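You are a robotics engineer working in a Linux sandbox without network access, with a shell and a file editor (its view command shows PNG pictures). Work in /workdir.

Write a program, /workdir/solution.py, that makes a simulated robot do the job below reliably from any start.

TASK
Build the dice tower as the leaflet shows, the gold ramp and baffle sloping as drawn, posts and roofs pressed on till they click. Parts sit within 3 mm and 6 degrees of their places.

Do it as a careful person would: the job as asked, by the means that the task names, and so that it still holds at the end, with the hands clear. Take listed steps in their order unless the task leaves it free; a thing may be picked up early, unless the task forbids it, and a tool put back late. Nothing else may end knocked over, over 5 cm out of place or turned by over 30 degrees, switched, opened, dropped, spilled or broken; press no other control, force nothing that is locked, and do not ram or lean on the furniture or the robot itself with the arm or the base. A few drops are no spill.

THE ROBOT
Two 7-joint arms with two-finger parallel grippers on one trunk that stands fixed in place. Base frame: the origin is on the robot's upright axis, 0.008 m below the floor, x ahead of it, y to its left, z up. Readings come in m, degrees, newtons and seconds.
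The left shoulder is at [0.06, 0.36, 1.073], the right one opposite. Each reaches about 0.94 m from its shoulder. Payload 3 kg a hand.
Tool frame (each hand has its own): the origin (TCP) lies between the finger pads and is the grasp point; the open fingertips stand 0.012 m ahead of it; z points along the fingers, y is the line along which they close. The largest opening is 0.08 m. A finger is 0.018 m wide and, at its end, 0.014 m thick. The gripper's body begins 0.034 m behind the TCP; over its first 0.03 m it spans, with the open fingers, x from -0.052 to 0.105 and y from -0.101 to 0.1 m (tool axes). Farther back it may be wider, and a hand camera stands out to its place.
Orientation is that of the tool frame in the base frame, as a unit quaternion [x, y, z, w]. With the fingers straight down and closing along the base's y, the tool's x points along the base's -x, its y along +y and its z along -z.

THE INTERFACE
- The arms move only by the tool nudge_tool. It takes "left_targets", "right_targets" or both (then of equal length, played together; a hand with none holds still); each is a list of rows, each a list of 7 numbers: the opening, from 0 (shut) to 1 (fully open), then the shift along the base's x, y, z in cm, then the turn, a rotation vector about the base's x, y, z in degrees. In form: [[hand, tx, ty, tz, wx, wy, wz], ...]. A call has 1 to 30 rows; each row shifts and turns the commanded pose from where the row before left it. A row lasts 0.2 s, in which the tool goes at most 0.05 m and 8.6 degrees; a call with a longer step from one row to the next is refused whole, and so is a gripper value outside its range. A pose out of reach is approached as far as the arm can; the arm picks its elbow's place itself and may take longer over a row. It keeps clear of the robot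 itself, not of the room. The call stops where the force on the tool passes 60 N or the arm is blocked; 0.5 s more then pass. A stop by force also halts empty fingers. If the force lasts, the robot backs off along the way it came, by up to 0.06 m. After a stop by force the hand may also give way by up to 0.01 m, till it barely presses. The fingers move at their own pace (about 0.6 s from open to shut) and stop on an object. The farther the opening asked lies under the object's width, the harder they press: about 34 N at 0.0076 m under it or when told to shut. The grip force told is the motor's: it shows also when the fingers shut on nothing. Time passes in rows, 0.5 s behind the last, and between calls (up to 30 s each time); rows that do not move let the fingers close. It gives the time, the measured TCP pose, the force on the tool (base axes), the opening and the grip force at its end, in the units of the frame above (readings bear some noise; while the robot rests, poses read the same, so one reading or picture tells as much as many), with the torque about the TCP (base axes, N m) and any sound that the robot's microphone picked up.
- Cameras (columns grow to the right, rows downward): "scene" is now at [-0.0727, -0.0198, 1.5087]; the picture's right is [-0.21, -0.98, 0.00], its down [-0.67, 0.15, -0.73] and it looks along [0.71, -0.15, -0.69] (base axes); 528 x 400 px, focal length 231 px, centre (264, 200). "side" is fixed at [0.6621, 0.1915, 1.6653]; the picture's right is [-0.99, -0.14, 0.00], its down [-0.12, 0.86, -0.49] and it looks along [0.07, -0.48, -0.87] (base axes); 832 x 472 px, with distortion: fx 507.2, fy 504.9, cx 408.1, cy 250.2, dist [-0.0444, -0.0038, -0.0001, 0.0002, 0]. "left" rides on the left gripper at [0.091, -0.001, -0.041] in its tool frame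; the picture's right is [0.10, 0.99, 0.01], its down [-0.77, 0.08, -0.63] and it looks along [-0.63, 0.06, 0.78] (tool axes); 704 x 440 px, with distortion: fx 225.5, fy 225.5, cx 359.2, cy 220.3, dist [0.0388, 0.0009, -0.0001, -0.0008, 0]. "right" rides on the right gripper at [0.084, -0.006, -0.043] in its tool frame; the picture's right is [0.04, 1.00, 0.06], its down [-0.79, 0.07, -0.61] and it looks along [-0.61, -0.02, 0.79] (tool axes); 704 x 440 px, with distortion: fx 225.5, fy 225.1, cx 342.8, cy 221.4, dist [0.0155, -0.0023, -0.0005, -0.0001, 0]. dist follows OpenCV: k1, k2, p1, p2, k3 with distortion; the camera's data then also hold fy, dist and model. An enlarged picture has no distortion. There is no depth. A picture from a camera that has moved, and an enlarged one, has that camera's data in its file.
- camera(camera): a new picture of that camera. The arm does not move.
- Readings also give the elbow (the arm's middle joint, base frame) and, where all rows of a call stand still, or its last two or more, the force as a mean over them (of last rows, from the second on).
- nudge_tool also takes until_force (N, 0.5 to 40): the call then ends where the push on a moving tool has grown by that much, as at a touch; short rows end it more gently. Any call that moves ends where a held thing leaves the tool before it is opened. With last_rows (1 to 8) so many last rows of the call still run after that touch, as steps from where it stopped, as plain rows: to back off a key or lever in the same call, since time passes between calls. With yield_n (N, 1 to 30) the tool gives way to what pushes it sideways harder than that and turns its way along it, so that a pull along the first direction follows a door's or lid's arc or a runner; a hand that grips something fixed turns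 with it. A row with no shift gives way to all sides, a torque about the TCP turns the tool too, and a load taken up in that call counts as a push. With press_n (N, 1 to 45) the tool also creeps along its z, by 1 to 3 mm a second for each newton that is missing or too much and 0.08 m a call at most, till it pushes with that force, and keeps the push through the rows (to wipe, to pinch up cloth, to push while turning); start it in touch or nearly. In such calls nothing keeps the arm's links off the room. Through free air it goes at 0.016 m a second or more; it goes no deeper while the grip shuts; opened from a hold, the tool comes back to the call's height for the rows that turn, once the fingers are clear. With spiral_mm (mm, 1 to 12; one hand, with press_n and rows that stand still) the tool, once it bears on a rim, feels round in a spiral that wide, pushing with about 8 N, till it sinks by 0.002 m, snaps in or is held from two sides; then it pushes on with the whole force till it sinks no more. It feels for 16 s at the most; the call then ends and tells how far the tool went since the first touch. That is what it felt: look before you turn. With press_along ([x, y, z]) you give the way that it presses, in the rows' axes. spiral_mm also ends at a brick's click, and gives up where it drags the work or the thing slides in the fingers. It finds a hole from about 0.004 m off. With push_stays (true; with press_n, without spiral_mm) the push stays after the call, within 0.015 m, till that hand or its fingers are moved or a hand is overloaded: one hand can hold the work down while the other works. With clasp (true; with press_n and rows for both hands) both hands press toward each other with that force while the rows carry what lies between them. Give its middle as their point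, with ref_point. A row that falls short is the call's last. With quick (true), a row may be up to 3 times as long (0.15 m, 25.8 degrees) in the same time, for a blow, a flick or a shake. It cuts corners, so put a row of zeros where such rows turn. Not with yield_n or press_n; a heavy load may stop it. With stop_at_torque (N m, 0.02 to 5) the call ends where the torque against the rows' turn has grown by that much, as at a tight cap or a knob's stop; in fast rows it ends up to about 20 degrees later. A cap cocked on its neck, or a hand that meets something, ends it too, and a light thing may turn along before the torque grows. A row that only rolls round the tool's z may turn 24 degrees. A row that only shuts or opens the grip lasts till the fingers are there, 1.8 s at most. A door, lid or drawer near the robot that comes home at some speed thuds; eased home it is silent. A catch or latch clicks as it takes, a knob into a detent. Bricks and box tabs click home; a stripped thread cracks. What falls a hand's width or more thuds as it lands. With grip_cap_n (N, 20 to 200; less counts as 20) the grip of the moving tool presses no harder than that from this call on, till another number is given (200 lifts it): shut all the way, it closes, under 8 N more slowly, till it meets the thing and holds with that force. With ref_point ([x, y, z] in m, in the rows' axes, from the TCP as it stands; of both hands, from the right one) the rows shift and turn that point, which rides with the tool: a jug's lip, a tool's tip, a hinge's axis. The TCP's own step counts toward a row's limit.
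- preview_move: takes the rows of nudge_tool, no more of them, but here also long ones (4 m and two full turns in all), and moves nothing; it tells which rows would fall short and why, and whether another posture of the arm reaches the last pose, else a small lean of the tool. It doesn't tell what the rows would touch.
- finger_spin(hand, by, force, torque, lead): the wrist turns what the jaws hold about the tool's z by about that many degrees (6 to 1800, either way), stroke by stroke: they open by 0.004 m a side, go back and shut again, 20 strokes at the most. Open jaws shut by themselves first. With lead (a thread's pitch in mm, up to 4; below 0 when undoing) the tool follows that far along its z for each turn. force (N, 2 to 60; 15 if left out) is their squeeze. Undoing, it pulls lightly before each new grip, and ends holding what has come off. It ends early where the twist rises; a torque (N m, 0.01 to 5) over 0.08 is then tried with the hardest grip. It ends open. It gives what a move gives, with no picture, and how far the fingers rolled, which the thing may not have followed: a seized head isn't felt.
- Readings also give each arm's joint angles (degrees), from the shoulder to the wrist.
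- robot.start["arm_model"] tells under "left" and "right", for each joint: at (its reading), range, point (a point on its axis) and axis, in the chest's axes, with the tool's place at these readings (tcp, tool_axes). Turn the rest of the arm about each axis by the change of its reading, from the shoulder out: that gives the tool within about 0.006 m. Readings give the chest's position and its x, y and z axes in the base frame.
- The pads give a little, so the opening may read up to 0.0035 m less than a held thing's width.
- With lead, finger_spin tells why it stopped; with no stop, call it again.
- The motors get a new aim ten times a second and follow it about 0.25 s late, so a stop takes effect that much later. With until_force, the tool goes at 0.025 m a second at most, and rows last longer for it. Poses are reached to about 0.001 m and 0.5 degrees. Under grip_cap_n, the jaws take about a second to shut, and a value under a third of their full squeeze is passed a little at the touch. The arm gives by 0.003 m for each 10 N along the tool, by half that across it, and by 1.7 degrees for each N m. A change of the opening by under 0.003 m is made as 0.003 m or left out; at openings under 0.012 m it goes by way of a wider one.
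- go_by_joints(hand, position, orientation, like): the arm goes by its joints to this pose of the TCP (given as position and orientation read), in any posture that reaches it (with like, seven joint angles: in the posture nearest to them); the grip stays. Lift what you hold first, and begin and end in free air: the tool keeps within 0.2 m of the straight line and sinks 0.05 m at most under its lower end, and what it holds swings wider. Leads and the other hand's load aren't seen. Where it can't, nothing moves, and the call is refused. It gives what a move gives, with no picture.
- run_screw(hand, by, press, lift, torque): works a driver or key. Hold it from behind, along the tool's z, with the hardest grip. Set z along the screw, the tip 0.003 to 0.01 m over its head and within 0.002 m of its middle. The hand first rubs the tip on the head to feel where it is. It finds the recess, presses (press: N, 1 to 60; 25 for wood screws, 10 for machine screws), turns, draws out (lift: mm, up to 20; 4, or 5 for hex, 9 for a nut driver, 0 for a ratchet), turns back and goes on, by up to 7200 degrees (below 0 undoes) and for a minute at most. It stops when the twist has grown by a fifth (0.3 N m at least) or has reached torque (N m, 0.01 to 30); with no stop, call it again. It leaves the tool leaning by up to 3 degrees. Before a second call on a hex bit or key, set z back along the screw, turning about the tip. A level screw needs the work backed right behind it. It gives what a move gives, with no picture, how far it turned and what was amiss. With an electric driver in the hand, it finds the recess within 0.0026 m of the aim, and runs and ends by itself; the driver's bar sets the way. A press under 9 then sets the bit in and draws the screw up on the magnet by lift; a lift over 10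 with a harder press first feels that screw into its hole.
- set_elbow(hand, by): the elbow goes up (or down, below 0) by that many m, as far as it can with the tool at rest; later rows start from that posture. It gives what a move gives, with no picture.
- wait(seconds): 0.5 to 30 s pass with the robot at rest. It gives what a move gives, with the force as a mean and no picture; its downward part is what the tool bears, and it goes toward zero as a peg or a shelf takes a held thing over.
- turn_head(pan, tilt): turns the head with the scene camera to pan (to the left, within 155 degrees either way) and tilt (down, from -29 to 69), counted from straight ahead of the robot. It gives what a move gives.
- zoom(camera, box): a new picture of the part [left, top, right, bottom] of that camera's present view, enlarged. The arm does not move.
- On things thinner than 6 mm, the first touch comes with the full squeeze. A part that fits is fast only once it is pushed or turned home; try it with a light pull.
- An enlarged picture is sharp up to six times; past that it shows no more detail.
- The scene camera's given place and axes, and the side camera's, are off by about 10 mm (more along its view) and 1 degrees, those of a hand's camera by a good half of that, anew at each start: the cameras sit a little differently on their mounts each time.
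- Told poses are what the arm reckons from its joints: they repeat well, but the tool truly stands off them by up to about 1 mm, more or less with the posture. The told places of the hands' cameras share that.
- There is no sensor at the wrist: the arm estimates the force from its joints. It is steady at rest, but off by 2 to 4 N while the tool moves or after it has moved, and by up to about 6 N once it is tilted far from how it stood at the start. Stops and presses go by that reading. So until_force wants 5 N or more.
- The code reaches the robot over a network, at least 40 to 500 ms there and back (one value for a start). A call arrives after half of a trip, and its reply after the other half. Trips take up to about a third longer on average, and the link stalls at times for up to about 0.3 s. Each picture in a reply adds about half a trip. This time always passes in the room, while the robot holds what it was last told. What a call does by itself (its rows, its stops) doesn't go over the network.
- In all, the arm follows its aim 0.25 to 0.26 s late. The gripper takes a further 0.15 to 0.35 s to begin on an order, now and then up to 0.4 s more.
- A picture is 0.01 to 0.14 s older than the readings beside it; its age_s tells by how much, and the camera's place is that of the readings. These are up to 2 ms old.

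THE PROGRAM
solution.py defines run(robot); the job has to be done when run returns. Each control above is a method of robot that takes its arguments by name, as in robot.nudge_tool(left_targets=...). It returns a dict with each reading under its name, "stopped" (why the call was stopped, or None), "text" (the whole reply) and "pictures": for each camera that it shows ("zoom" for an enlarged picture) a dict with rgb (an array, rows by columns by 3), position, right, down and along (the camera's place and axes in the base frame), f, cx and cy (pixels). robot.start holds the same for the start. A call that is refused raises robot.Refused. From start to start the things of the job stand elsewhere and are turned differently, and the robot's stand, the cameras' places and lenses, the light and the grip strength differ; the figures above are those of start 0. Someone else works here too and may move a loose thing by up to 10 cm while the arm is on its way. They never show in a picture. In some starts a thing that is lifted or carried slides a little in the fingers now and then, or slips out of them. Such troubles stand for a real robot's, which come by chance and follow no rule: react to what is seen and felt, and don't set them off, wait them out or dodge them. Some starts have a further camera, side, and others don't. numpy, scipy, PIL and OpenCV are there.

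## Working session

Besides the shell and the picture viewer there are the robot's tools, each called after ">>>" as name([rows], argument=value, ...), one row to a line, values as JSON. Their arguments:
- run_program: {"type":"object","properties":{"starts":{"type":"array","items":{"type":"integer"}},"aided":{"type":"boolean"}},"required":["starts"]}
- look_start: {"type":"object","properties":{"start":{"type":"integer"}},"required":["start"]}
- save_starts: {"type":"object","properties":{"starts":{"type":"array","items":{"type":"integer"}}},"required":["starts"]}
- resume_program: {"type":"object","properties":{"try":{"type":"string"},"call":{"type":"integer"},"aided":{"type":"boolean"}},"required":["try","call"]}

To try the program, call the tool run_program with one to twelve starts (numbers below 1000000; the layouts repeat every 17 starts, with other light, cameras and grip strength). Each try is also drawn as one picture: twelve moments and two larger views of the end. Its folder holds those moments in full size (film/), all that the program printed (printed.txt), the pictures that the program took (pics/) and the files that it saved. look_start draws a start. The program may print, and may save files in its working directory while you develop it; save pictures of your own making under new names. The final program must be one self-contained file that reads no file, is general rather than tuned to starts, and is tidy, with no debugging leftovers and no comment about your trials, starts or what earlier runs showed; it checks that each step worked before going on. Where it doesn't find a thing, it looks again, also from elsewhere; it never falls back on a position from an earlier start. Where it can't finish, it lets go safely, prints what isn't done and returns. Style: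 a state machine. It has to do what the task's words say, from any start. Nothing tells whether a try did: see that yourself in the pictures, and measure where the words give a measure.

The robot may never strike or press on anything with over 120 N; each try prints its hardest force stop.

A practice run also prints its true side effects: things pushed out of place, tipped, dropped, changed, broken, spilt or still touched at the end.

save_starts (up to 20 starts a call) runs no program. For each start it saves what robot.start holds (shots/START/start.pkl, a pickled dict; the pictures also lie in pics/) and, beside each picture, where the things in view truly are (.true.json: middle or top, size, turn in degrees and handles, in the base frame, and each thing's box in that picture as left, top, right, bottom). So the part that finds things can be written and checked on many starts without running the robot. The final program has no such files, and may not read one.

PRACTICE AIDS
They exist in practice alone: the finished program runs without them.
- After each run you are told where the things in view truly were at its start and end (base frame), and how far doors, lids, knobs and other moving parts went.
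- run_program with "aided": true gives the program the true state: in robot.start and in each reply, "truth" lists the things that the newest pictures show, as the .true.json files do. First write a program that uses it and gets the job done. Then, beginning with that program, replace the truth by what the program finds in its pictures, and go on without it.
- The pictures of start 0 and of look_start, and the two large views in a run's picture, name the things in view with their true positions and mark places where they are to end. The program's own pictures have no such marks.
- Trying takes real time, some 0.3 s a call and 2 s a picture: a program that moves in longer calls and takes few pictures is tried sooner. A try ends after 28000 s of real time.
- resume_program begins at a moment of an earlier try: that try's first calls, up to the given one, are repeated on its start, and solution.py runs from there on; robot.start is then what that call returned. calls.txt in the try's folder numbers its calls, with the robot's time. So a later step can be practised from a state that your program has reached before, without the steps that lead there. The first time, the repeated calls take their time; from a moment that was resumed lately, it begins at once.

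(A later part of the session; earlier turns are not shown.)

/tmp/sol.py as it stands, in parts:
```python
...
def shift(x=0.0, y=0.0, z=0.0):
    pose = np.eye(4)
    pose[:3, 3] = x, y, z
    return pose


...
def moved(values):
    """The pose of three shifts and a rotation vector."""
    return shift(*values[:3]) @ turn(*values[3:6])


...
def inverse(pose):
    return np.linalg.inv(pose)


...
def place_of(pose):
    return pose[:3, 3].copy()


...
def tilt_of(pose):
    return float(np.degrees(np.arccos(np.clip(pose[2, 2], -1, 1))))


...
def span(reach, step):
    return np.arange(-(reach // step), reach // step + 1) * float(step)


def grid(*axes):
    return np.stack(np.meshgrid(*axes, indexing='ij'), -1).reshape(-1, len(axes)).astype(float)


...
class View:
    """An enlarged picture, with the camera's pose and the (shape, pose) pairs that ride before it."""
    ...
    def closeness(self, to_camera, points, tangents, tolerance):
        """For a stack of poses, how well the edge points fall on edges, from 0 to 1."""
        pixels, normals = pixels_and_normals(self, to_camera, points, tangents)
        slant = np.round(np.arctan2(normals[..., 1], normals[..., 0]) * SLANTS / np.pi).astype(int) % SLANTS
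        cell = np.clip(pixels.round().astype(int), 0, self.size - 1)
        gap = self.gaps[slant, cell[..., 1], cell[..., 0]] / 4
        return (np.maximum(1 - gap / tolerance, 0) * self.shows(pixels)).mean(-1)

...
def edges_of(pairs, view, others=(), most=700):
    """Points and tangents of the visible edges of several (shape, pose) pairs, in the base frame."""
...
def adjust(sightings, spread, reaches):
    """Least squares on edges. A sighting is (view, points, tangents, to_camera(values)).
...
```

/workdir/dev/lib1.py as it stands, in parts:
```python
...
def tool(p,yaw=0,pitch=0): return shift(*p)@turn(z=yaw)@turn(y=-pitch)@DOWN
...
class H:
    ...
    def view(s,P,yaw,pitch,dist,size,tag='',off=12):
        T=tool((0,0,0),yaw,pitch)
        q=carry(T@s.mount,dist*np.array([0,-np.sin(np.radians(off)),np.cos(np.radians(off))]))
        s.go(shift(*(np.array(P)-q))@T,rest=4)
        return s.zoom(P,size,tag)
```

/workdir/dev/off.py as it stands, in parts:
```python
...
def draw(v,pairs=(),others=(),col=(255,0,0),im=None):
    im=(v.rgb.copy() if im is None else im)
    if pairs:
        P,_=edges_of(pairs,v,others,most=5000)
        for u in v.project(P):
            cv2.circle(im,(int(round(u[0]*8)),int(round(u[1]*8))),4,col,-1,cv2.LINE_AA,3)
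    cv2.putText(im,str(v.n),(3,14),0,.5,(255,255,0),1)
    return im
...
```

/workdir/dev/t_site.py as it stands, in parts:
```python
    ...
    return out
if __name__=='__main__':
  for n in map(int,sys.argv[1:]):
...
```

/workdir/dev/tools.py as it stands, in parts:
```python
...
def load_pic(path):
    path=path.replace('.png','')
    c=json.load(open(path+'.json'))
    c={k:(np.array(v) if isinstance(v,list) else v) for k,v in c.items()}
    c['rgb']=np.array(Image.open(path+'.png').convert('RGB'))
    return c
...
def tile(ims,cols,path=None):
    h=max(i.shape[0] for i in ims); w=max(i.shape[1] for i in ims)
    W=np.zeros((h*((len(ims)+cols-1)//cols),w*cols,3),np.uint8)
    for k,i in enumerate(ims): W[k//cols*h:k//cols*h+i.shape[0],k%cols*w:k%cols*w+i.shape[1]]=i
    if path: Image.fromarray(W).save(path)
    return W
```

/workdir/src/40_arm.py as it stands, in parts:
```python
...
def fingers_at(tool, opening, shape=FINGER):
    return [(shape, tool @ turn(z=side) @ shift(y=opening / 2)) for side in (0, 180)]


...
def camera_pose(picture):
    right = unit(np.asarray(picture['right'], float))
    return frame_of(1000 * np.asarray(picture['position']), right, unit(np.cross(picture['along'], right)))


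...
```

```bash
cd /workdir && cat src/40_arm.py src/50_table.py dev/off.py dev/pv.py dev/ends.py
```

```text
# ---------------------------------------------------------------- the arms

UPPER_ARM, FOREARM, FOREARM_KINK = 326.6, 392.8, 12.1
WRIST_BACK, WRIST_ASIDE = 207.0, 88.0
FULLY_OPEN = 80.0
TOUCH_N = 8
EASY_POSTURE = [0, -28, 0, 148, 0, 60, 0]


def pad_solids():
    """A finger's pad with its crossed grooves; its face is at y = 0."""
    angles = np.radians(np.arange(0, 91, 15))
    arc = list(zip(4.35 + 4.4 * np.cos(angles), 7.1 + 4.4 * np.sin(angles)))
    half = [prism([(0, -6), (8.75, -6), (0, 11.5)] + arc, 1.5, 9.5),
            hull(box(0, 8.75, 1.5, 1.5, -6, 2.8), box(2.3, 8.75, 0, 0, -6, 0.5)),
            hull(prism([(0, 11.5), (8.75, 2.8), (0, 2.8)] + arc, 1.5, 1.5),
                 prism([(2.3, 11.5), (8.75, 5.1), (2.3, 5.1)] + arc, 0, 0))]
    return half + [solid * [-1, 1, 1] for solid in half]


PAD = Shape(pad_solids(), spacing=0.8)
LINK = Shape([hull(box(-9, 9, 7.5, 14, -6, -6), box(-10.5, 10.5, 17, 26, -22, -22)),
              box(-10.5, 10.5, 11, 26, -34, -22)], spacing=3)
TIP = box(-8.75, 8.75, 0, 14, -6, 12)
FINGER = Shape([TIP] + LINK.solids, spacing=3)
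BODY = Shape([hull(box(-19, 19, -101, 101, -34, -34), box(-23, 23, -103, 103, -60, -60),
                   box(-30, 30, -104, 104, -155, -110)),
              box(-52, -22, -20, 20, -102, -62), box(75, 130, -26, 26, -82, -37),
              hull(box(28, 36, -8, 8, -120, -105), box(85, 92, -14, 14, -75, -60)),
              hull(ring(46, -110, sides=12), ring(46, -200, sides=12))], spacing=4)
BODY_SKIN = np.vstack([BODY.points, surface(BODY.solids, 6)])
ROUND_HINGE = ring(54, 0)[:, :2]
WRIST_SKIN = surface([hull(box(-48, 0, -52, 52, -82, 52), prism(ROUND_HINGE + [WRIST_ASIDE, 0], -56, 56))], 12)
FOREARM_SKIN = surface([hull(prism(ROUND_HINGE, -125, 125), box(-300, -300, -58, 58, -58, 58))], 14)


def fingers_at(tool, opening, shape=FINGER):
    return [(shape, tool @ turn(z=side) @ shift(y=opening / 2)) for side in (0, 180)]


@functools.lru_cache(maxsize=None)
def hand_skin(opening):
    skin = np.vstack([FINGER.points, surface(FINGER.solids, 4)])
    return np.vstack([BODY_SKIN] + [carry(pose, skin) for _, pose in fingers_at(np.eye(4), opening)])


def lowest_spot(attitude):
    """Where shut fingers in this attitude touch a level face, from the tool's origin."""
    corners = np.vstack([carry(pose, TIP) for _, pose in fingers_at(attitude, 0)])
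    lowest = corners[:, 2].min()
    return np.r_[corners[corners[:, 2] < lowest + 0.5, :2].mean(0), lowest]


def camera_pose(picture):
    right = unit(np.asarray(picture['right'], float))
    return frame_of(1000 * np.asarray(picture['position']), right, unit(np.cross(picture['along'], right)))


class Trouble(Exception):
    """A step did not work out."""


class Arm:
    """One arm with its hand and camera. Moves are reckoned from the measured pose."""

    def __init__(self, robot, side):
        self.robot, self.side, self.reply = robot, side, robot.start
        self.outward = 1 if side == 'left' else -1
        self.shoulder = 1000 * np.add(robot.start['chest position'], robot.start['arm_model'][side]['point'][0])
        self.lens = robot.start['pictures'][side]
        self.mount = inverse(self.pose) @ camera_pose(self.lens)
        self.mount_error = np.eye(4)
        self.white = np.ones(3)
        self.opening = FULLY_OPEN
        self.clicked = False

    def reading(self, name):
        return np.asarray(self.reply[f'{self.side}_{name}'], float)

    @property
    def pose(self):
        pose = shift(*1000 * self.reading('position'))
        pose[:3, :3] = Rotation.from_quat(self.reading('orientation')).as_matrix()
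        return pose

    @property
    def width(self):
        return 1000 * float(self.reading('width'))

    @property
    def wound_up(self):
        """Whether the upper arm or the forearm is twisted so far that the joints may come to their ends."""
        angles = abs(self.reading('joint angles'))
        return angles[2] > 60 or angles[4] > 125

    def station(self, ahead, outward):
        """An upright hand at about the shoulder's height."""
        return shift(*self.shoulder + [ahead, outward * self.outward, -10]) @ DOWN

    def bearing(self, point):
        return float(np.degrees(np.arctan2(point[1] - self.shoulder[1], point[0] - self.shoulder[0])))

    def attitudes(self, point):
        """All sorts of ways to hold the hand at a point."""
        leans = [(0, 0), (0, -20), (90, 20), (-90, 20), (0, 10), *itertools.product(span(24, 12), (20, 30, 40, 50))]
        return np.array([turn(z=self.bearing(point) + aside) @ turn(y=-lean) @ turn(z=heading) @ DOWN
                         for aside, lean in leans for heading in range(0, 360, 15)])

    def posture(self, tools):
        """With the elbow up: the wrist's and the forearm's frames, and how far the arm is stretched."""
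        along = tools[..., :3, 2]
        flange = tools[..., :3, 3] - WRIST_BACK * along
        wrist = flange + WRIST_ASIDE * unit(self.shoulder - flange)
        for _ in range(2):
            out = wrist - self.shoulder
            stretch = length(out)
            bend = np.arccos(np.clip((FOREARM ** 2 + stretch ** 2 - UPPER_ARM ** 2) / (2 * FOREARM * stretch), -1, 1))
            slope = (np.arcsin(out[..., 2] / stretch) - bend - np.radians(FOREARM_KINK))[..., None]
            forearm = unit(out * [1, 1, 0]) * np.cos(slope) + [0, 0, 1] * np.sin(slope)
            back = unit(along * dot(forearm, along)[..., None] - forearm)
            wrist = flange + WRIST_ASIDE * back
        hinge = np.cross(along, back)
        return frame_of(flange, back, hinge), frame_of(wrist, forearm, hinge), length(wrist - self.shoulder)

    def roll(self, tools, wrist):
        """The last joint's angle from the middle of its range."""
        back, aside = (dot(wrist[..., :3, k], tools[..., :3, 0]) for k in (0, 1))
        return wrap(45 * self.outward - np.degrees(np.arctan2(aside, back)))

    def strain(self, tools):
        """How awkward poses are for the arm; infinite where they are out of reach."""
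        wrist, forearm, stretch = self.posture(tools)
        roll = self.roll(tools, wrist)
        lean = np.degrees(np.arccos(np.clip(-tools[..., 2, 2], -1, 1)))
        possible = ((300 < stretch) & (stretch < 715) & (abs(roll) < 155) & (lean < 62)
                    & (dot(forearm[..., :3, 0], tools[..., :3, 2]) < 0.97))
        effort = (np.maximum(stretch - 660, 0) / 40) ** 3 + (roll / 145) ** 8 + (lean / 20) ** 2
        return np.where(possible, effort, np.inf)

    def between(self, start, goal, step, degrees=7.5):
        """Poses from start to goal, turning the way round that the last joint allows."""
        leans, yaws = [], []
        for pose in (start, goal):
            leans.append(unit(np.cross([0, 0, -1], pose[:3, 2])) * tilt_of(pose @ DOWN))
            yaws.append(yaw_of(turn(*-leans[-1]) @ pose @ DOWN))
        about = [self.roll(pose, self.posture(pose)[0]) + self.bearing(place_of(pose)) for pose in (start, goal)]
        spin = wrap(yaws[1] - yaws[0] - about[1] + about[0]) + about[1] - about[0]
        way, tip = place_of(goal) - place_of(start), leans[1] - leans[0]
        count = int(np.ceil(max(length(way) / step, (abs(spin) + length(tip)) / degrees, 1)))
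        return [shift(*place_of(start) + share * way) @ turn(*leans[0] + share * tip) @ turn(z=yaws[0] + share * spin)
                @ DOWN for share in np.arange(1, count + 1) / count]

    def through(self, poses, step, degrees=3):
        """Poses from where the hand is through all of these."""
        return [pose for a, b in zip([self.pose] + poses, poses) for pose in self.between(a, b, step, degrees)]

    def follow(self, poses, **options):
        """Moves through the poses, a row each. Returns whether it got through without a stop."""
        rows = [np.r_[self.opening / FULLY_OPEN, (place_of(b) - place_of(a)) / 10, turn_between(a, b)].tolist()
                for a, b in zip([self.pose] + poses, poses)]
        for first in range(0, len(rows), 30):
            self.reply = self.robot.nudge_tool(**{f'{self.side}_targets': rows[first:first + 30]}, **options)
            heard = [line for line in self.reply['text'].splitlines() if line.startswith('heard')]
            self.clicked |= any('snap' in line or 'click' in line for line in heard)
            if self.reply['stopped']:
                return False
        return True

    def glide(self, goal, step=12, **options):
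        return self.follow(self.between(self.pose, goal, step), **options)

    def rise(self, height, step=12, **options):
        return self.glide(shift(z=height) @ self.pose, step, **options)

    def set_fingers(self, opening):
        self.opening = min(opening, FULLY_OPEN)
        self.follow([self.pose] * 3)

    def unwind_to(self, goal):
        """Goes by the joints to a pose, in an easy posture. Returns whether it got there."""
        try:
            self.reply = self.robot.go_by_joints(
                hand=self.side, position=(place_of(goal) / 1000).tolist(),
                orientation=Rotation.from_matrix(goal[:3, :3]).as_quat().tolist(), like=EASY_POSTURE)
        except self.robot.Refused:
            return False
        return not self.reply['stopped']

    def look(self, points=None, margin=12.0):
        """An enlarged picture round these points, or the camera's whole view."""
        size = np.array(self.lens['rgb'].shape[1::-1], float) - 0.1
        middle, extent = size / 2, size
        if points is not None:
            seen = carry(inverse(self.pose @ self.mount @ self.mount_error), np.reshape(points, (-1, 3)))
            per_mm = self.lens['f'] / np.maximum(seen[:, 2:], 20)
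            pixels = seen[:, :2] * per_mm + [self.lens['cx'], self.lens['cy']]
            low, high = (pixels - margin * per_mm).min(0).clip(0, size), (pixels + margin * per_mm).max(0).clip(0, size)
            middle, extent = (low + high) / 2, size * np.clip(((high - low) / size).max(), 1 / 6, 1)
        corner = np.clip(middle - extent / 2, 0, size - extent)
        self.reply = {**self.reply, **self.robot.zoom(camera=self.side, box=np.r_[corner, corner + extent].tolist())}
        picture = self.reply['pictures']['zoom']
        return View(picture, camera_pose(picture) @ self.mount_error, fingers_at(self.pose, self.width), self.white)


# --------------------------------------------------------------- the table

HEADROOM = 25.0


@dataclass(eq=False)
class Thing:
    """A thing on the table, with the seat or the rack that it is in. A stray is a part that had to be sought."""
    kind: Kind
    pose: np.ndarray
    seat: Seat = None
    rack: object = None
    stray: bool = False

    @property
    def corners(self):
        return carry(self.pose, self.kind.shape.corners)

    @property
    def middle(self):
        return carry(self.pose, self.kind.shape.middle)

    @property
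    def stands(self):
        return tilt_of(self.pose) < 5

    @property
    def tops(self):
        """The places by which a fingertip can draw the thing along, with how much less each is liked."""
        if self.stands:
            return [(carry(self.pose, point), cost) for point, cost in self.kind.tops]
        shape = self.kind.shape
        offsets = np.vstack([np.eye(3), -np.eye(3)]) * 0.35 * np.ptp(shape.corners, axis=0) @ self.pose[:2, :3].T
        tops = np.array([[*self.middle[:2] + offset, self.corners[:, 2].max()]
                         for offset in [0, *offsets[length(offsets) > 10]]])
        return [(top, 0) for top in tops[shape.distance(carry(inverse(self.pose), tops)) < 3]]

    @property
    def footprint(self):
        return self.corners[ConvexHull(self.corners[:, :2]).vertices]


def pairs_of(things):
    return [(thing.kind.shape, thing.pose) for thing in things]


def corners_of(things):
    return np.vstack([thing.corners for thing in things])


class Table:
    """What is known of the table top.

    The front's frame lies on the near edge, with x inward. Misses are the tool's poses in grips and fits that failed.
    """

    def __init__(self, kit, courtyard_pose):
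        self.kit = kit
        self.level = courtyard_pose[2, 3] - PLINTH * kit.scale
        self.courtyard = Thing(kit.courtyard, courtyard_pose)
        self.things = [self.courtyard]
        self.front = None
        self.misses = []

    def copy(self):
        twin = copy.copy(self)
        twin.things = [copy.copy(thing) for thing in self.things]
        twin.courtyard = twin.things[0]
        return twin

    def all_but(self, *some):
        return [thing for thing in self.things if thing not in some]

    def loose(self, *kinds):
        return [thing for thing in self.things if thing.kind in kinds and not thing.seat]

    @property
    def tower(self):
        return [self.courtyard] + [thing for thing in self.things if thing.seat]

    def group(self, thing):
        """What stands together with a thing, the tower or a rack with its stock; the base comes first."""
        base = thing.rack or thing
        return self.tower if thing in self.tower else [base] + [each for each in self.things if each.rack is base]

    @property
    def ceiling(self):
        """The height over which a hand meets nothing."""
        tallest = max(thing.corners[:, 2].max() for thing in self.tower)
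        return max(tallest, self.level + 136 * self.kit.scale) + HEADROOM

    def put_courtyard(self, pose):
        for thing in self.tower:
            thing.pose = pose @ thing.seat.pose if thing.seat else pose

    def put_in(self, thing, seat):
        thing.seat, thing.pose = seat, self.courtyard.pose @ seat.pose

    def open_seats(self):
        """The empty seats of the leaflet's first unfinished step."""
        taken = [thing.seat for thing in self.things]
        steps = ([seat for seat in step if seat not in taken] for step in self.kit.steps)
        return next((step for step in steps if step), [])

    def seat_under(self, thing):
        """The open seat in which a thing sits, or None."""
        for seat, twist in itertools.product(self.open_seats(), thing.kind.turns):
            seated = Thing(seat.kind, self.courtyard.pose @ seat.pose @ twist)
            if seat.kind is thing.kind and length(seated.corners - thing.corners).max() < 3:
                return seat
        return None


class Terrain:
    """A height map of some things, with a cell for each square millimetre."""
    ORIGIN, CELLS = np.array([200, -1150]), np.array([1000, 2300])
    MARGINS = (1, 3, 6)

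    def __init__(self, things, level):
        self.level = level
        self.heights = np.zeros(self.CELLS, np.uint8)
        solids = [carry(thing.pose, solid) for thing in things for solid in thing.kind.shape.solids]
        for solid in sorted(solids, key=lambda corners: corners[:, 2].max()):
            eighths = (8 * (solid[:, :2] - self.ORIGIN))[:, ::-1].round().astype(np.int32)
            height = int(np.clip(np.ceil(solid[:, 2].max() - level), 1, 255))
            cv2.fillConvexPoly(self.heights, cv2.convexHull(eighths), height, shift=3)
        self.widened = [cv2.dilate(self.heights, np.ones((2 * margin + 1,) * 2)) for margin in self.MARGINS]

    def cells(self, points):
        x, y = (np.clip((points[..., k] + (0.5 - self.ORIGIN[k])).astype(int), 0, self.CELLS[k] - 1) for k in (0, 1))
        return x * self.CELLS[1] + y

    def sunk(self, points):
        """For each margin, how deep the deepest of the points lies in something."""
        cells, over = self.cells(points), points[..., 2] - self.level
        return np.stack([(layer.take(cells) - over).max(-1) for layer in self.widened], -1)

    def rises(self, arm, tools, opening):
        """For each margin, how much higher the hand has to be to keep it."""
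        wrist, forearm, _ = arm.posture(tools)
        hand = self.sunk(carry(tools, hand_skin(round(opening)))) + [1, 1.5, 2]
        links = np.maximum(self.sunk(carry(wrist, WRIST_SKIN)), self.sunk(carry(forearm, FOREARM_SKIN)))
        return np.maximum(hand, links[..., -1:] + [5, 15, 30]).clip(0)

    def distances(self):
        """The layer of distances to the nearest thing; below zero within one."""
        outside, inside = (cv2.distanceTransform(mask.astype(np.uint8), cv2.DIST_L2, 5)
                           for mask in (self.heights == 0, self.heights > 0))
        return outside - np.maximum(inside - 1, 0)
import os
os.environ.setdefault('OMP_NUM_THREADS','1'); os.environ.setdefault('OPENBLAS_NUM_THREADS','1')
import sys,glob,pickle,time,json
sys.path.insert(0,'/workdir/dev')
import numpy as np, cv2
from tools import load_pic, tile
from PIL import Image
np.set_printoptions(suppress=True, precision=2, linewidth=200)
for _f in sorted(glob.glob('/workdir/src/*.py')): exec(compile(open(_f).read(),_f,'exec'),globals())
def rundir(r): return r if r.startswith('/') else '/workdir/runs/'+r
def metas(r): return {m['n']:m for m in pickle.load(open(rundir(r)+'/views.pkl','rb'))}
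def picfile(r,n): return glob.glob(rundir(r)+'/pics/%03d_*.png'%n)[0]
def view_of(r,n,M=None):
    m=(M or metas(r))[n]; p=dict(m,rgb=np.ascontiguousarray(cv2.imdecode(np.frombuffer(m['jpg'],np.uint8),1)[...,::-1]))
    v=View(p,m['pose'],fingers_at(m['tool'],m['width']),m['white']); v.n=n; v.meta=m; v.rgb=p['rgb']; return v
def table_of(r,name='table.pkl'):
    d=pickle.load(open(rundir(r)+'/'+name,'rb')); return table_from(d)
_kits={}
def table_from(d):
    if d['scale'] not in _kits: _kits[d['scale']]=Kit(d['scale'])
    kit=_kits[d['scale']]; kinds={k.name:k for k in vars(kit).values() if isinstance(k,Kind)}; seats=sum(kit.steps,[])
    t=Table(kit,d['things'][0][1]); t.level=d['level']; t.front=d['front']
    t.things+= [Thing(kinds[n],p,None if s is None else seats[s]) for n,p,s,rk in d['things'][1:]]
    for x,(n,p,s,rk) in zip(t.things,d['things']):
        if rk and rk is not True: x.rack=t.things[rk]
    t.saved=d
    return t
def draw(v,pairs=(),others=(),col=(255,0,0),im=None):
    im=(v.rgb.copy() if im is None else im)
    if pairs:
        P,_=edges_of(pairs,v,others,most=5000)
        for u in v.project(P):
            cv2.circle(im,(int(round(u[0]*8)),int(round(u[1]*8))),4,col,-1,cv2.LINE_AA,3)
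    cv2.putText(im,str(v.n),(3,14),0,.5,(255,255,0),1)
    return im
class _R: start=pickle.load(open('/workdir/shots/0/start.pkl','rb'))
def fake_arms(): return [Arm(_R,'right'),Arm(_R,'left')]
def layout(n): return table_from(pickle.load(open('/workdir/dev/tables/%d.pkl'%n,'rb')))
def say(m):
    if not m.arm: return '%s:%s'%(m.thing.kind.name[:2],'BLOCKED' if m.cost>=BLOCKED else 'relay%.0f'%m.cost)
    lean=np.degrees(np.arcsin(-m.grip.pose[2,0]))
    return '%s:%s%s%+d/%.0f'%(m.thing.kind.name[:2],m.arm.side[0].upper(),'e' if m.grip.width>55 else '',round(lean),m.cost)
def topmap(t,extra=(),k=0.7,label=''):
    im=np.full((int(560*k),int(1400*k),3),235,np.uint8)
    f=lambda P:np.c_[(520-P[:,1])*k,(1020-P[:,0])*k].round().astype(np.int32)
    col={'red':(200,30,30),'blue':(40,70,180),'green':(60,150,160),'warm':(220,180,80)}
    for x in t.things:
        for s in x.kind.shape.solids:
            c=(90,90,90) if 'wall' in x.kind.name and 'rack' not in x.kind.name else col[x.kind.colour]
            h=cv2.convexHull(f(carry(x.pose,s))); cv2.fillConvexPoly(im,h,c); cv2.polylines(im,[h],True,(0,0,0),1)
        if x.kind.name=='ramp': cv2.line(im,*map(tuple,f(carry(x.pose,[(17,-25,0),(17,25,0)])).tolist()),(0,0,0),2)
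    for p,c in extra: cv2.polylines(im,[f(carry(p,rectangle(-146,56,-56,56)*t.kit.scale)),f(carry(p,rectangle(-56,56,-56,56)*t.kit.scale))],True,c,1)
    if t.front is not None: cv2.polylines(im,[f(carry(t.front,[(0,-900,0),(0,900,0)]))],False,(0,0,0),1)
    for y in (360,-360):
        for r in (740,790,870): cv2.polylines(im,[f(ring(r,0,60,y,200))],True,(170,170,170),1)
    cv2.putText(im,label,(5,20),0,.7,(0,0,0),2)
    return im
def shown(r,ns,cols=3,out='/tmp/v.png',overlay=True,k=1.0):
    M=metas(r); ims=[]
    for n in ns:
        v=view_of(r,n,M); t=table_from(M[n]['table']) if 'table' in M[n] and overlay else None
        im=draw(v,pairs_of(t.things) if t else ())
        ims.append(cv2.resize(im,None,fx=k,fy=k,interpolation=cv2.INTER_AREA))
    tile(ims,cols,out)
import sys,glob,json,numpy as np
from PIL import Image,ImageDraw
# pv.py run cols scale n n n-m ...
r,cols,k=sys.argv[1],int(sys.argv[2]),float(sys.argv[3]); F={int(f.split('/')[-1].split('_')[0]):f for f in glob.glob('/workdir/runs/%s/pics/*zoom.png'%r)}
ns=[n for a in sys.argv[4:] for n in range(int(a.split('-')[0]),int(a.split('-')[-1])+1) if n in F]
w,h=int(704*k),int(440*k); out=Image.new('RGB',(w*cols,h*-(-len(ns)//cols)))
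for i,n in enumerate(ns):
    im=Image.open(F[n]).convert('RGB').resize((w,h),Image.LANCZOS); ImageDraw.Draw(im).text((2,2),str(n),fill=(255,255,0)); out.paste(im,(i%cols*w,i//cols*h))
out.save('/tmp/v.png'); print(out.size,len(ns))
import sys,glob,numpy as np,cv2
from PIL import Image,ImageDraw
ds=sorted(glob.glob('/workdir/runs/%s*'%sys.argv[1])); out=Image.new('RGB',(6*230,230*-(-len(ds)//6)))
for i,d in enumerate(ds):
    im=Image.open(sorted(glob.glob(d+'/film/*.png'))[-1]).convert('RGB'); a=np.array(im).astype(float)
    m=cv2.GaussianBlur(((a[...,2]>1.35*a[...,0])&(a[...,2]>1.2*a[...,1])&(a[...,2]>40)).astype(np.float32),(0,0),12); y,x=np.unravel_index(m.argmax(),m.shape); h=38
    c=im.crop((x-h,y-h-6,x+h,y+h-6)).resize((230,230),Image.LANCZOS); ImageDraw.Draw(c).text((2,2),d.split('start')[1],fill=(255,0,0)); out.paste(c,(i%6*230,i//6*230))
out.save('/tmp/v.png')
```

```bash
cd /workdir && python3 dev/pv.py 040_start3014 3 0.7 391-399 && ls runs | tail -20 && ls runs/040_start3014 && ls runs/040_start3014/pics | sed -n 1,5p && cat runs/040_start3014/pics/394_zoom.json
```

```text
(1476, 616) 4
034_start2012
035_start2012
036_start2012
037_start2012
038_start2012
039_start2012
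040_start3004
040_start3005
040_start3006
040_start3007
040_start3008
040_start3009
040_start3010
040_start3011
040_start3012
040_start3013
040_start3014
040_start3015
041_start3012
042_start3014
calls.txt
film
film.png
pics
printed.txt
solution.py
000_left.json
000_left.png
000_right.json
000_right.png
000_scene.json
{"position": [0.5242, -0.0881, 0.9972], "right": [0.0429, 0.9987, -0.0286], "down": [0.8286, -0.0195, 0.5595], "along": [0.5582, -0.0476, -0.8283], "f": 426.4, "cx": 382.1, "cy": 72.1, "age_s": 0.034}
```

View /tmp/v.png

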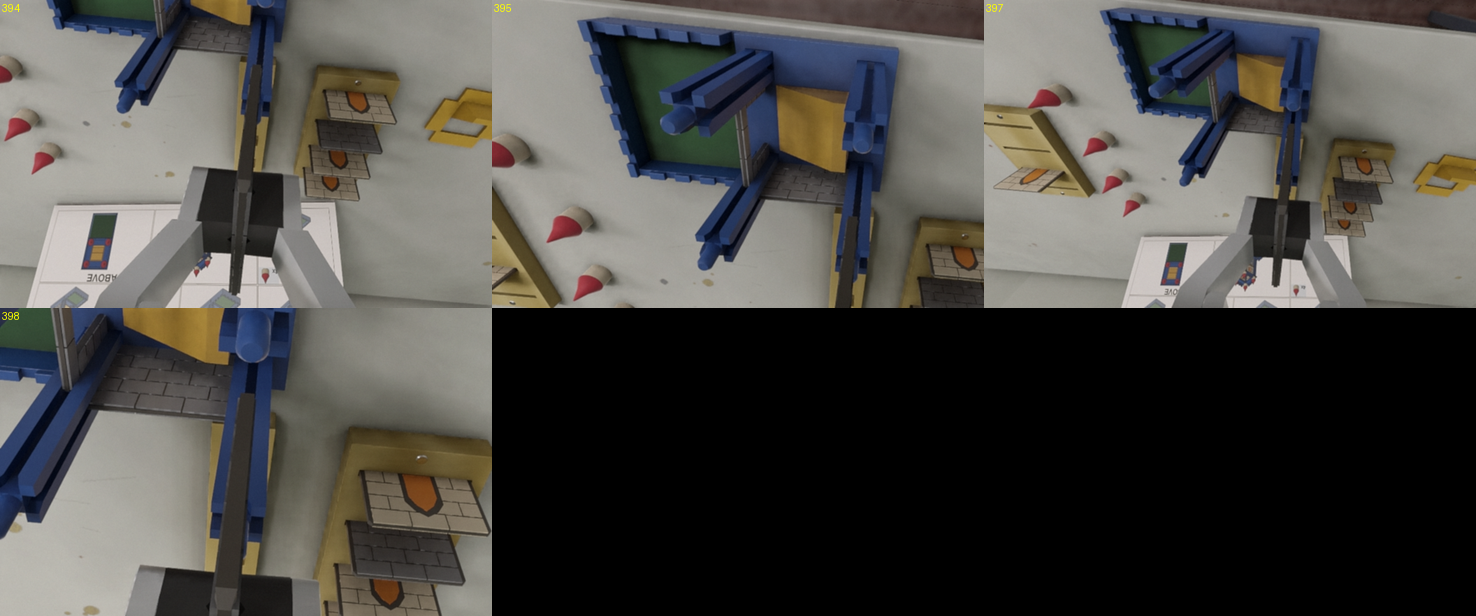

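```bash
cd /workdir && cat dev/tr.py; sed -n 17,26p runs/040_start3014/calls.txt | cut -c1-220; sed -n 390,399p runs/040_start3014/calls.txt | cut -c1-200; cat dev/tools.py | head -30; cat dev/hooks.py; cat dev/run_job.py
```

```text
import pickle,numpy as np,sys
np.set_printoptions(suppress=True,precision=1,linewidth=200)
T=pickle.load(open('/workdir/runs/%s/trace.pkl'%sys.argv[1],'rb'))
for n in range(int(sys.argv[2]),int(sys.argv[3])+1):
    name,side,k,r=T[n]
    if side+'_position' not in r: continue
    rows=np.array(k.get(side+'_targets',[[0]*7]))
    print(' '.join(' '.join(map(str,(n,side[0],len(rows),rows[0,0].round(2),(rows[:,1:].sum(0)*[10,10,10,1,1,1]),'->',np.array(r[side+'_position'])*1000,r[side+'_contact_force'],round(r[side+'_width']*1000,1),r['clock'],r[side+'_joint angles'] if len(sys.argv)>4 else '',(r['stopped'] or '')[-20:]))).split()))
17 25.7 s zoom
18 27.6 s nudge_tool
19 27.8 s zoom
20 28.9 s zoom
21 33.9 s nudge_tool
22 34.2 s zoom
23 34.6 s zoom
24 39.5 s nudge_tool
25 39.7 s zoom
26 44.0 s nudge_tool
390 822.0 s zoom
391 824.5 s nudge_tool
392 825.5 s nudge_tool
393 826.4 s nudge_tool
394 827.3 s nudge_tool
395 828.2 s nudge_tool
396 832.2 s nudge_tool
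397 835.5 s nudge_tool
398 837.6 s nudge_tool
399 839.3 s nudge_tool
import json,glob,sys,os,pickle
import numpy as np, cv2
from PIL import Image
def load_src(upto=99):
    g={}
    for f in sorted(glob.glob('/workdir/src/*.py')):
        if int(os.path.basename(f)[:2])<=upto: exec(compile(open(f).read(),f,'exec'),g)
    return g
def load_pic(path):
    path=path.replace('.png','')
    c=json.load(open(path+'.json'))
    c={k:(np.array(v) if isinstance(v,list) else v) for k,v in c.items()}
    c['rgb']=np.array(Image.open(path+'.png').convert('RGB'))
    return c
def told(c):
    T=np.eye(4); R=np.c_[c['right'],c['down'],c['along']]; u,_,v=np.linalg.svd(R); T[:3,:3]=u@v; T[:3,3]=c['position']*1000
    return T
def proj(c,T,P):
    q=(np.asarray(P,float)-T[:3,3])@T[:3,:3]
    return np.stack([c['cx']-.5+c['f']*q[...,0]/q[...,2],c['cy']-.5+c.get('fy',c['f'])*q[...,1]/q[...,2]],-1)
def rect(c,T,F,x0,x1,y0,y1,k=5,grid=10):
    xs=np.arange(x0,x1,1/k); ys=np.arange(y1,y0,-1/k)
    X,Y=np.meshgrid(xs,ys); P=np.stack([X,Y,0*X],-1)@F[:3,:3].T+F[:3,3]
    uv=proj(c,T,P).astype(np.float32)
    im=cv2.remap(c['rgb'],uv[...,0],uv[...,1],cv2.INTER_CUBIC)
    if grid:
        o=im.copy()
        for x in np.arange(np.ceil(x0/grid)*grid,x1,grid):
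            u=int(round((x-x0)*k)); cv2.line(o,(u,0),(u,im.shape[0]),(255,0,0),1); cv2.putText(im,'%g'%x,(u+1,10),0,.35,(200,0,0));cv2.putText(o,'%g'%x,(u+1,10),0,.35,(200,0,0))
        for y in np.arange(np.ceil(y0/grid)*grid,y1,grid):


# ---- development hooks
import pickle, time, traceback, builtins
np.set_printoptions(suppress=True, precision=2, linewidth=200)
_LOG = open('log.txt', 'w'); _T0 = time.time(); _N = [0]; _SAVE = dict(views=[])
def log(*a):
    print('[%3d %4.0fs]' % (_N[0], time.time() - _T0), *a, file=_LOG, flush=True)
def brief(T): return '%s yaw %.1f tilt %.1f' % (place_of(T).round(1), yaw_of(T), tilt_of(T))
class Counting:
    def __init__(s, r): s._r = r; s.start = r.start; s.Refused = r.Refused; s.truth = {}
    def __getattr__(s, n):
        def call(**k):
            out = getattr(s._r, n)(**k); _N[0] += 1
            side = 'left' if 'left_targets' in k or 'left' in (k.get('camera'), k.get('hand')) else 'right'
            _SAVE.setdefault('trace', {})[_N[0]] = (n, side, k, {a: b for a, b in out.items() if a.startswith(side) or a in ('clock', 'stopped')})
            extra = [l for l in out['text'].split('\n') if l and not l.startswith(('stops so far', 'clock', 'left_', 'right_', 'chest', 'head ', 'left joints', 'right joints'))]
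            if extra and n != 'zoom': log('   !', ' | '.join(extra)[:330].replace('the commanded pose now lies on the row\'s line, as far along as the tool got', ''))
            if n == 'zoom': _SAVE['truth'] = out.get('truth'); _SAVE['pic'] = out['pictures']['zoom']
            return out
        return call
def spy(owner, name, after):
    f = getattr(owner, name) if owner else globals()[name]
    static = owner and isinstance(owner.__dict__[name], staticmethod)
    def g(*a, **k):
        r = f(*a, **k); after(r, *a, **k); return r
    if owner: setattr(owner, name, staticmethod(g) if static else g)
    else: globals()[name] = g
def _look(v, arm, *a, **k):
    v.n = _N[0]; _SAVE['views'].append(dict(n=v.n, pose=v.pose, tool=arm.pose, width=arm.width, white=arm.white, side=arm.side, truth=_SAVE['truth'], f=v.focal, cx=v.centre[0] + .5, cy=v.centre[1] + .5, told=camera_pose(_SAVE['pic']),
        jpg=cv2.imencode('.jpg', np.asarray(_SAVE['pic']['rgb'], np.uint8)[..., ::-1], [cv2.IMWRITE_JPEG_QUALITY, 95, cv2.IMWRITE_JPEG_SAMPLING_FACTOR, cv2.IMWRITE_JPEG_SAMPLING_FACTOR_444])[1].tobytes()))
spy(Arm, 'look', _look)
spy(Crew, 'calibrate', lambda r, c, arm: log('calibrated', arm.side, place_of(arm.mount_error), turn_between(np.eye(4), arm.mount_error), arm.white, 'f', arm.lens['f']))
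spy(Crew, '_measure_courtyard', lambda r, c, kit, arm, *a: log('court', r, brief(c.table.courtyard.pose), 'scale %.4f level %.2f' % (c.table.kit.scale, c.table.level), place_of(arm.mount_error), turn_between(np.eye(4), arm.mount_error), _SAVE['shares']))
spy(None, 'adjust', lambda r, *a: _SAVE.update(shares=np.array([m.mean() for m in r[1]])))
spy(None, 'fits', lambda r, *a, **k: _SAVE.update(share=np.array([x[1] for x in r]), cm=[]))
spy(None, 'colour_match', lambda r, *a, **k: _SAVE['cm'].append(r))
spy(Crew, '_courtyard_at', lambda r, *a: log('court at', r[0] is not None and brief(r[0]), _SAVE.get('share')))
spy(Crew, '_recognise', lambda r, c, kind, v, g, *a: log('  recognise', kind.name, 'view', v.n, g.mean(0).round(), 'share', _SAVE['share'], 'fill,spill', *np.array(_SAVE['cm']).T, 'FOUND ' + brief(r[0].pose) if r else ''))
spy(Crew, '_tell_walls_apart', lambda _, c, r: [log('  ', w.kind.name, brief(w.pose), np.array(t)) for w, t in r.items()])
spy(Crew, 'find_front', lambda r, c: log('front', brief(c.table.front)))
def dump(crew, name):
    t = crew.table
    seats = sum(t.kit.steps, []) if t else []
    pickle.dump(dict(scale=t.kit.scale, level=t.level, front=t.front, things=[(x.kind.name, x.pose, x.seat and seats.index(x.seat), x.rack and t.things.index(x.rack)) for x in t.things],
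        arms=[(a.mount, a.mount_error, a.white, a.opening, {k: v for k, v in a.lens.items() if k != 'rgb'}, a in crew.out) for a in crew.arms]) if t else None, open(name, 'wb'))
def compare(crew, truth):
    for t in truth or []:
        c = np.array(t['centre']) * 1000; key = t['name'].split()[-1]
        mine = [x for x in crew.table.things if x.kind.name.split()[-1] == key]
        if mine:
            m = min(mine, key=lambda x: length(x.middle - c)); d = m.middle - c
            dy = wrap(yaw_of(m.pose) - t['yaw'] - 90, 360 / len(m.kind.turns))
            bad = length(d) > 3 or abs(dy) > 2 or (key == 'wall' and m.kind.name != t['name'])
            log('   truth', t['name'], d.round(1), round(dy, 1), 'tilt', t['tilt'], 'BAD' if bad else '')
            if bad: print('BAD', t['name'], m.kind.name, d.round(1), round(dy, 1))
def six(T): return np.r_[place_of(T), turn_between(np.eye(4), T)].round(2)
def table_state(crew):
    t = crew.table; seats = sum(t.kit.steps, [])
    return dict(scale=t.kit.scale, level=t.level, front=t.front, things=[(x.kind.name, x.pose, x.seat and seats.index(x.seat), x.rack and t.things.index(x.rack)) for x in t.things])
def restore(crew, d):
    kit = Kit(d['scale']); kinds = {k.name: k for k in vars(kit).values() if isinstance(k, Kind)}; seats = sum(kit.steps, [])
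    t = crew.table = Table(kit, d['things'][0][1]); t.level = d['level']; t.front = d['front']
    t.things += [Thing(kinds[n], p, None if s is None else seats[s]) for n, p, s, rk in d['things'][1:]]
    for x, (n, p, s, rk) in zip(t.things, d['things']):
        if rk: x.rack = t.things[rk]
        x.stray = not x.stands
    crew.out = set()
    for a, s in zip(crew.arms, d['arms']):
        a.mount, a.mount_error, a.white, a.opening, lens, out = s; a.lens = dict(lens, rgb=np.zeros((440, 704, 3)))
        if out: crew.out.add(a)
def around(owner, name, before, after):
    f = getattr(owner, name)
    def g(*a, **k):
        b = before(*a, **k)
        try: r = f(*a, **k)
        except Trouble as e: log('  ', name, 'TROUBLE', e, 'shares', _SAVE.get('share')); raise
        after(b, r, *a, **k); return r
    setattr(owner, name, g)
def vs_truth(thing):
    key = thing.kind.name.split()[-1]
    ts = [t for t in _SAVE.get('truth') or [] if t['name'].split()[-1] == key]
    if not ts: return ''
    t = min(ts, key=lambda t: length(np.array(t['centre']) * 1000 - thing.middle))
    return 'vs truth %s yaw %.1f tilt %s/%.1f' % ((thing.middle - np.array(t['centre']) * 1000).round(1), wrap(yaw_of(thing.pose) - t['yaw'], 90), t['tilt'], tilt_of(thing.pose))
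def hyp(): r = _SAVE['refits']; return [r[0], max(r[1:4]), max(r[4:7])] + r[7:] if len(r) > 4 else r
def _note_table(v, arm, *a, **k):
    c = _SAVE.get('crew')
    if c and c.table: _SAVE['views'][-1]['table'] = table_state(c)
spy(Arm, 'look', _note_table)
spy(None, 'refit', lambda r, *a, **k: _SAVE.setdefault('refits', []).append(round(r[1], 2)))
around(Crew, 'sight', lambda c, arm, t, *a: (t.pose.copy(), _SAVE.update(refits=[]))[0], lambda b, r, c, arm, t, *a: log('  sight' if r else '  UNSEEN', t.kind.name, six(inverse(b) @ t.pose)[[0, 1, 2, 5]], _SAVE['refits'][0], _SAVE['share'][:1], vs_truth(t)))
around(Handling, 'grasp', lambda *a: 0, lambda b, r, h: log('  grasped width %.1f/%.1f' % (h.arm.width, h.grip.width), six(h.held @ h.grip.pose), h.arm.reading('contact_force')))
spy(None, 'presence', lambda r, *a: _SAVE.setdefault('pres', []).append(round(r, 2)))
around(Crew, 'sees_seated', lambda *a: _SAVE.update(pres=[]), lambda b, r, c, arm, t: log('  seated' if r else '  NOT SEATED', t.kind.name, _SAVE['pres'], vs_truth(t)))
spy(Crew, '_likeliest', lambda r, c, t, *a: log('    likeliest', [(round(m, 2), carry(p, t.kind.shape.middle).round().tolist(), round(tilt_of(p))) for m, p in r[:1]]))
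spy(Crew, 'seek', lambda r, c, t, near: log('  SEEK', t.kind.name, near.round(), r and brief(t.pose), vs_truth(t)))
around(Handling, 'carry_over', lambda h, *a: _SAVE.update(refits=[]), lambda b, r, h, *a: log('  in hand', six(h.held @ h.grip.pose), hyp(), 'w %.1f' % h.arm.width, vs_truth(h.thing)))
def _aimed(b, r, h, *a):
    _SAVE['target'] = r; log('  aim: hand', six(h.held @ h.grip.pose), 'tower', six(inverse(h.goal) @ r), hyp(), vs_truth(h.thing))
around(Handling, 'aim', lambda h, *a: _SAVE.update(refits=[]), _aimed)
around(Handling, 'steer', lambda *a: _N[0], lambda b, r, h, goal, p, tol: tol < 0.4 and log('  steered', _N[0] - b, carry(h.arm.pose, p) - carry(goal, p), turn_between(goal, h.arm.pose)))
def _followed(b, r, arm, poses, **k):
    h = _SAVE['job'].handling
    if k and h and h.held is not None and _SAVE.get('target') is not None:
        log('  ', {a: b for a, b in k.items() if a != 'press_along'}, 'free' if r else 'STOP', 'at', six(inverse(_SAVE['target']) @ arm.pose @ h.held), 'F', arm.reading('contact_force'), 'w %.1f' % arm.width, 'CLICK' if arm.clicked else '')
    elif r and not k and length(place_of(arm.pose) - place_of(poses[-1])) > 5: log('   SHORT', place_of(arm.pose) - place_of(poses[-1]))
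around(Arm, 'follow', lambda *a, **k: 0, _followed)
def say(m):
    if not m.arm: return '%s: none %.0f' % (m.thing.kind.name, m.cost)
    return '%s by %s width %.0f lean %+d cost %.1f %s' % (m.thing.kind.name, m.arm.side, m.grip.width, round(np.degrees(np.arcsin(-m.grip.pose[2, 0]))), m.cost, place_of(m.seat.pose).round() if m.seat else 'aside ' + brief(m.goal)) + (' ROUGH' if m.grip.rough else ' shallow' if m.grip.shallow else '')
spy(Sites, 'in_the_way', lambda r, s, p: len(p) > 1 and log('  path', len(p), brief(p[0]), '->', brief(p[-1])))
#, lambda r, j: len(j.path) > 1 and log('  path', len(j.path), 'aside' if j.hemmed_in else '', brief(j.path[0]), '->', brief(j.path[-1])))
def run(robot):
    robot = Counting(robot); state = None
    if 'RESUME' in globals():
        import base64
        d = min(pickle.loads(base64.b64decode(RESUME)), key=lambda d: abs(d['clock'] - robot.start['clock'])); globals()['PARTS'] = d['parts']; robot.start = {**d['start'], **{k: v for k, v in robot.start.items() if k != 'pictures'}}
        for p in robot.start['pictures'].values(): p['rgb'] = np.zeros((440, 704, 3))
    job = _SAVE['job'] = Job(robot); crew = _SAVE['crew'] = job.crew; state = job.survey
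    if 'RESUME' in globals():
        restore(crew, d); _N[0] = d['n']; state = getattr(job, d['state'])
    states = {}
    try:
        while state:
            name = state.__name__
            if name in ('plan', 'choose_site'):
                dump(crew, 'table.pkl'); d = pickle.load(open('table.pkl', 'rb'))
                d.update(n=_N[0], state=name, start={**{k: v for k, v in robot.start.items() if k != 'truth'}, 'pictures': {s: {k: v for k, v in p.items() if k != 'rgb'} for s, p in robot.start['pictures'].items()}}); states[_N[0]] = d
                _SAVE['target'] = None
                if len(crew.table.tower) > globals().get('PARTS', 99): break
            if name not in ('plan', 'check', 'fit'): log(name.upper(), say(job.handling.move) if name in ('take', 'drag') else '')
            n = len(job.troubles); state = job.advance(state)
            if len(job.troubles) > n: log('TROUBLE', job.troubles[-1][1])
            if time.time() - _T0 > globals().get('CAP', 4000 if 'RESUME' in globals() else 9000): break
    except Exception as e:
        log(traceback.format_exc()); print(repr(e))
    print('troubles', len(job.troubles), 'parts', crew.table and len(crew.table.tower) - 1, 'calls', _N[0], 'secs', round(time.time() - _T0))
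    pickle.dump(_SAVE['trace'], open('trace.pkl', 'wb')); pickle.dump(states, open('states.pkl', 'wb')); pickle.dump(_SAVE['views'], open('views.pkl', 'wb'))
```

```bash
cd /workdir && cat > dev/t_edge.py <<'EOF'
from off import *
R='/workdir/runs/040_start3014'
class RB: start=pickle.load(open('/workdir/shots/3014/start.pkl','rb'))
arm=Arm(RB,'right')
def raw(n,width,err=np.eye(4)):
    p=load_pic(R+'/pics/%03d_zoom'%n); cam=camera_pose(p); tool=cam@inverse(arm.mount)
    v=View(p,cam@err,fingers_at(tool,width)); v.n=n; v.rgb=p['rgb']; v.tool=tool; return v
def calib():
    S=[]
    for n,w in ((19,14),(21,46),(23,80)):
        v=raw(n,w); pads=fingers_at(v.tool,w,PAD); v.blockers=fingers_at(v.tool,w,LINK)
        S.append((v,*edges_of(pads,v,most=300),inverse(v.pose)))
    tries = np.array([shift(*offset) for offset in grid(span(16, 1), span(16, 1), span(18, 3))])
    scores = sum(view.closeness(tries @ told, points[::3], tangents[::3], 1.5 * view.focal / 100) for view, points, tangents, told in S)
    err=inverse(tries[scores.argmax()])
    values,matched=adjust([(view, points, tangents, lambda values, told=told: inverse(err @ moved(values)) @ told) for view, points, tangents, told in S],(3, 3, 3, 0.2, 0.2, 0.5), (1.5, 1.2, 0.8, 0.5, 0.3, 0.3))
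    print(np.concatenate(matched).mean(), place_of(err@moved(values)))
    return err@moved(values)
if __name__=='__main__':
    err=calib(); np.save('/tmp/err3014.npy',err)
    kit=Kit(0.98); ims=[]
    for n in (394,397,403,411,422,469):
        v=raw(n,3.5,err)
        g=[g for g in kit.plain.grips if g.width<5 and abs(g.pose[2,0])<.01][0]
        pose=v.tool@inverse(g.pose)
        print(n,place_of(v.tool),tilt_of(pose))
        ims.append(draw(v,[(kit.plain.shape,pose)]))
    tile(ims,2,'/tmp/v.png')
EOF
cd dev && python3 t_edge.py
```

```text
0.8533333333333334 [ 0.8  -1.67  1.59]
394 [ 612.   -100.17  950.14] 0.1684099550588396
397 [605.23 -98.23 929.92] 0.4329279299548675
403 [610.03 -99.86 932.1 ] 0.44114338577592543
411 [611.06 -99.56 932.18] 0.12888625747375707
422 [612.08 -99.05 953.47] 18.031701777051005
469 [ 571.2  -131.15  949.92] 9.546256382713898
```

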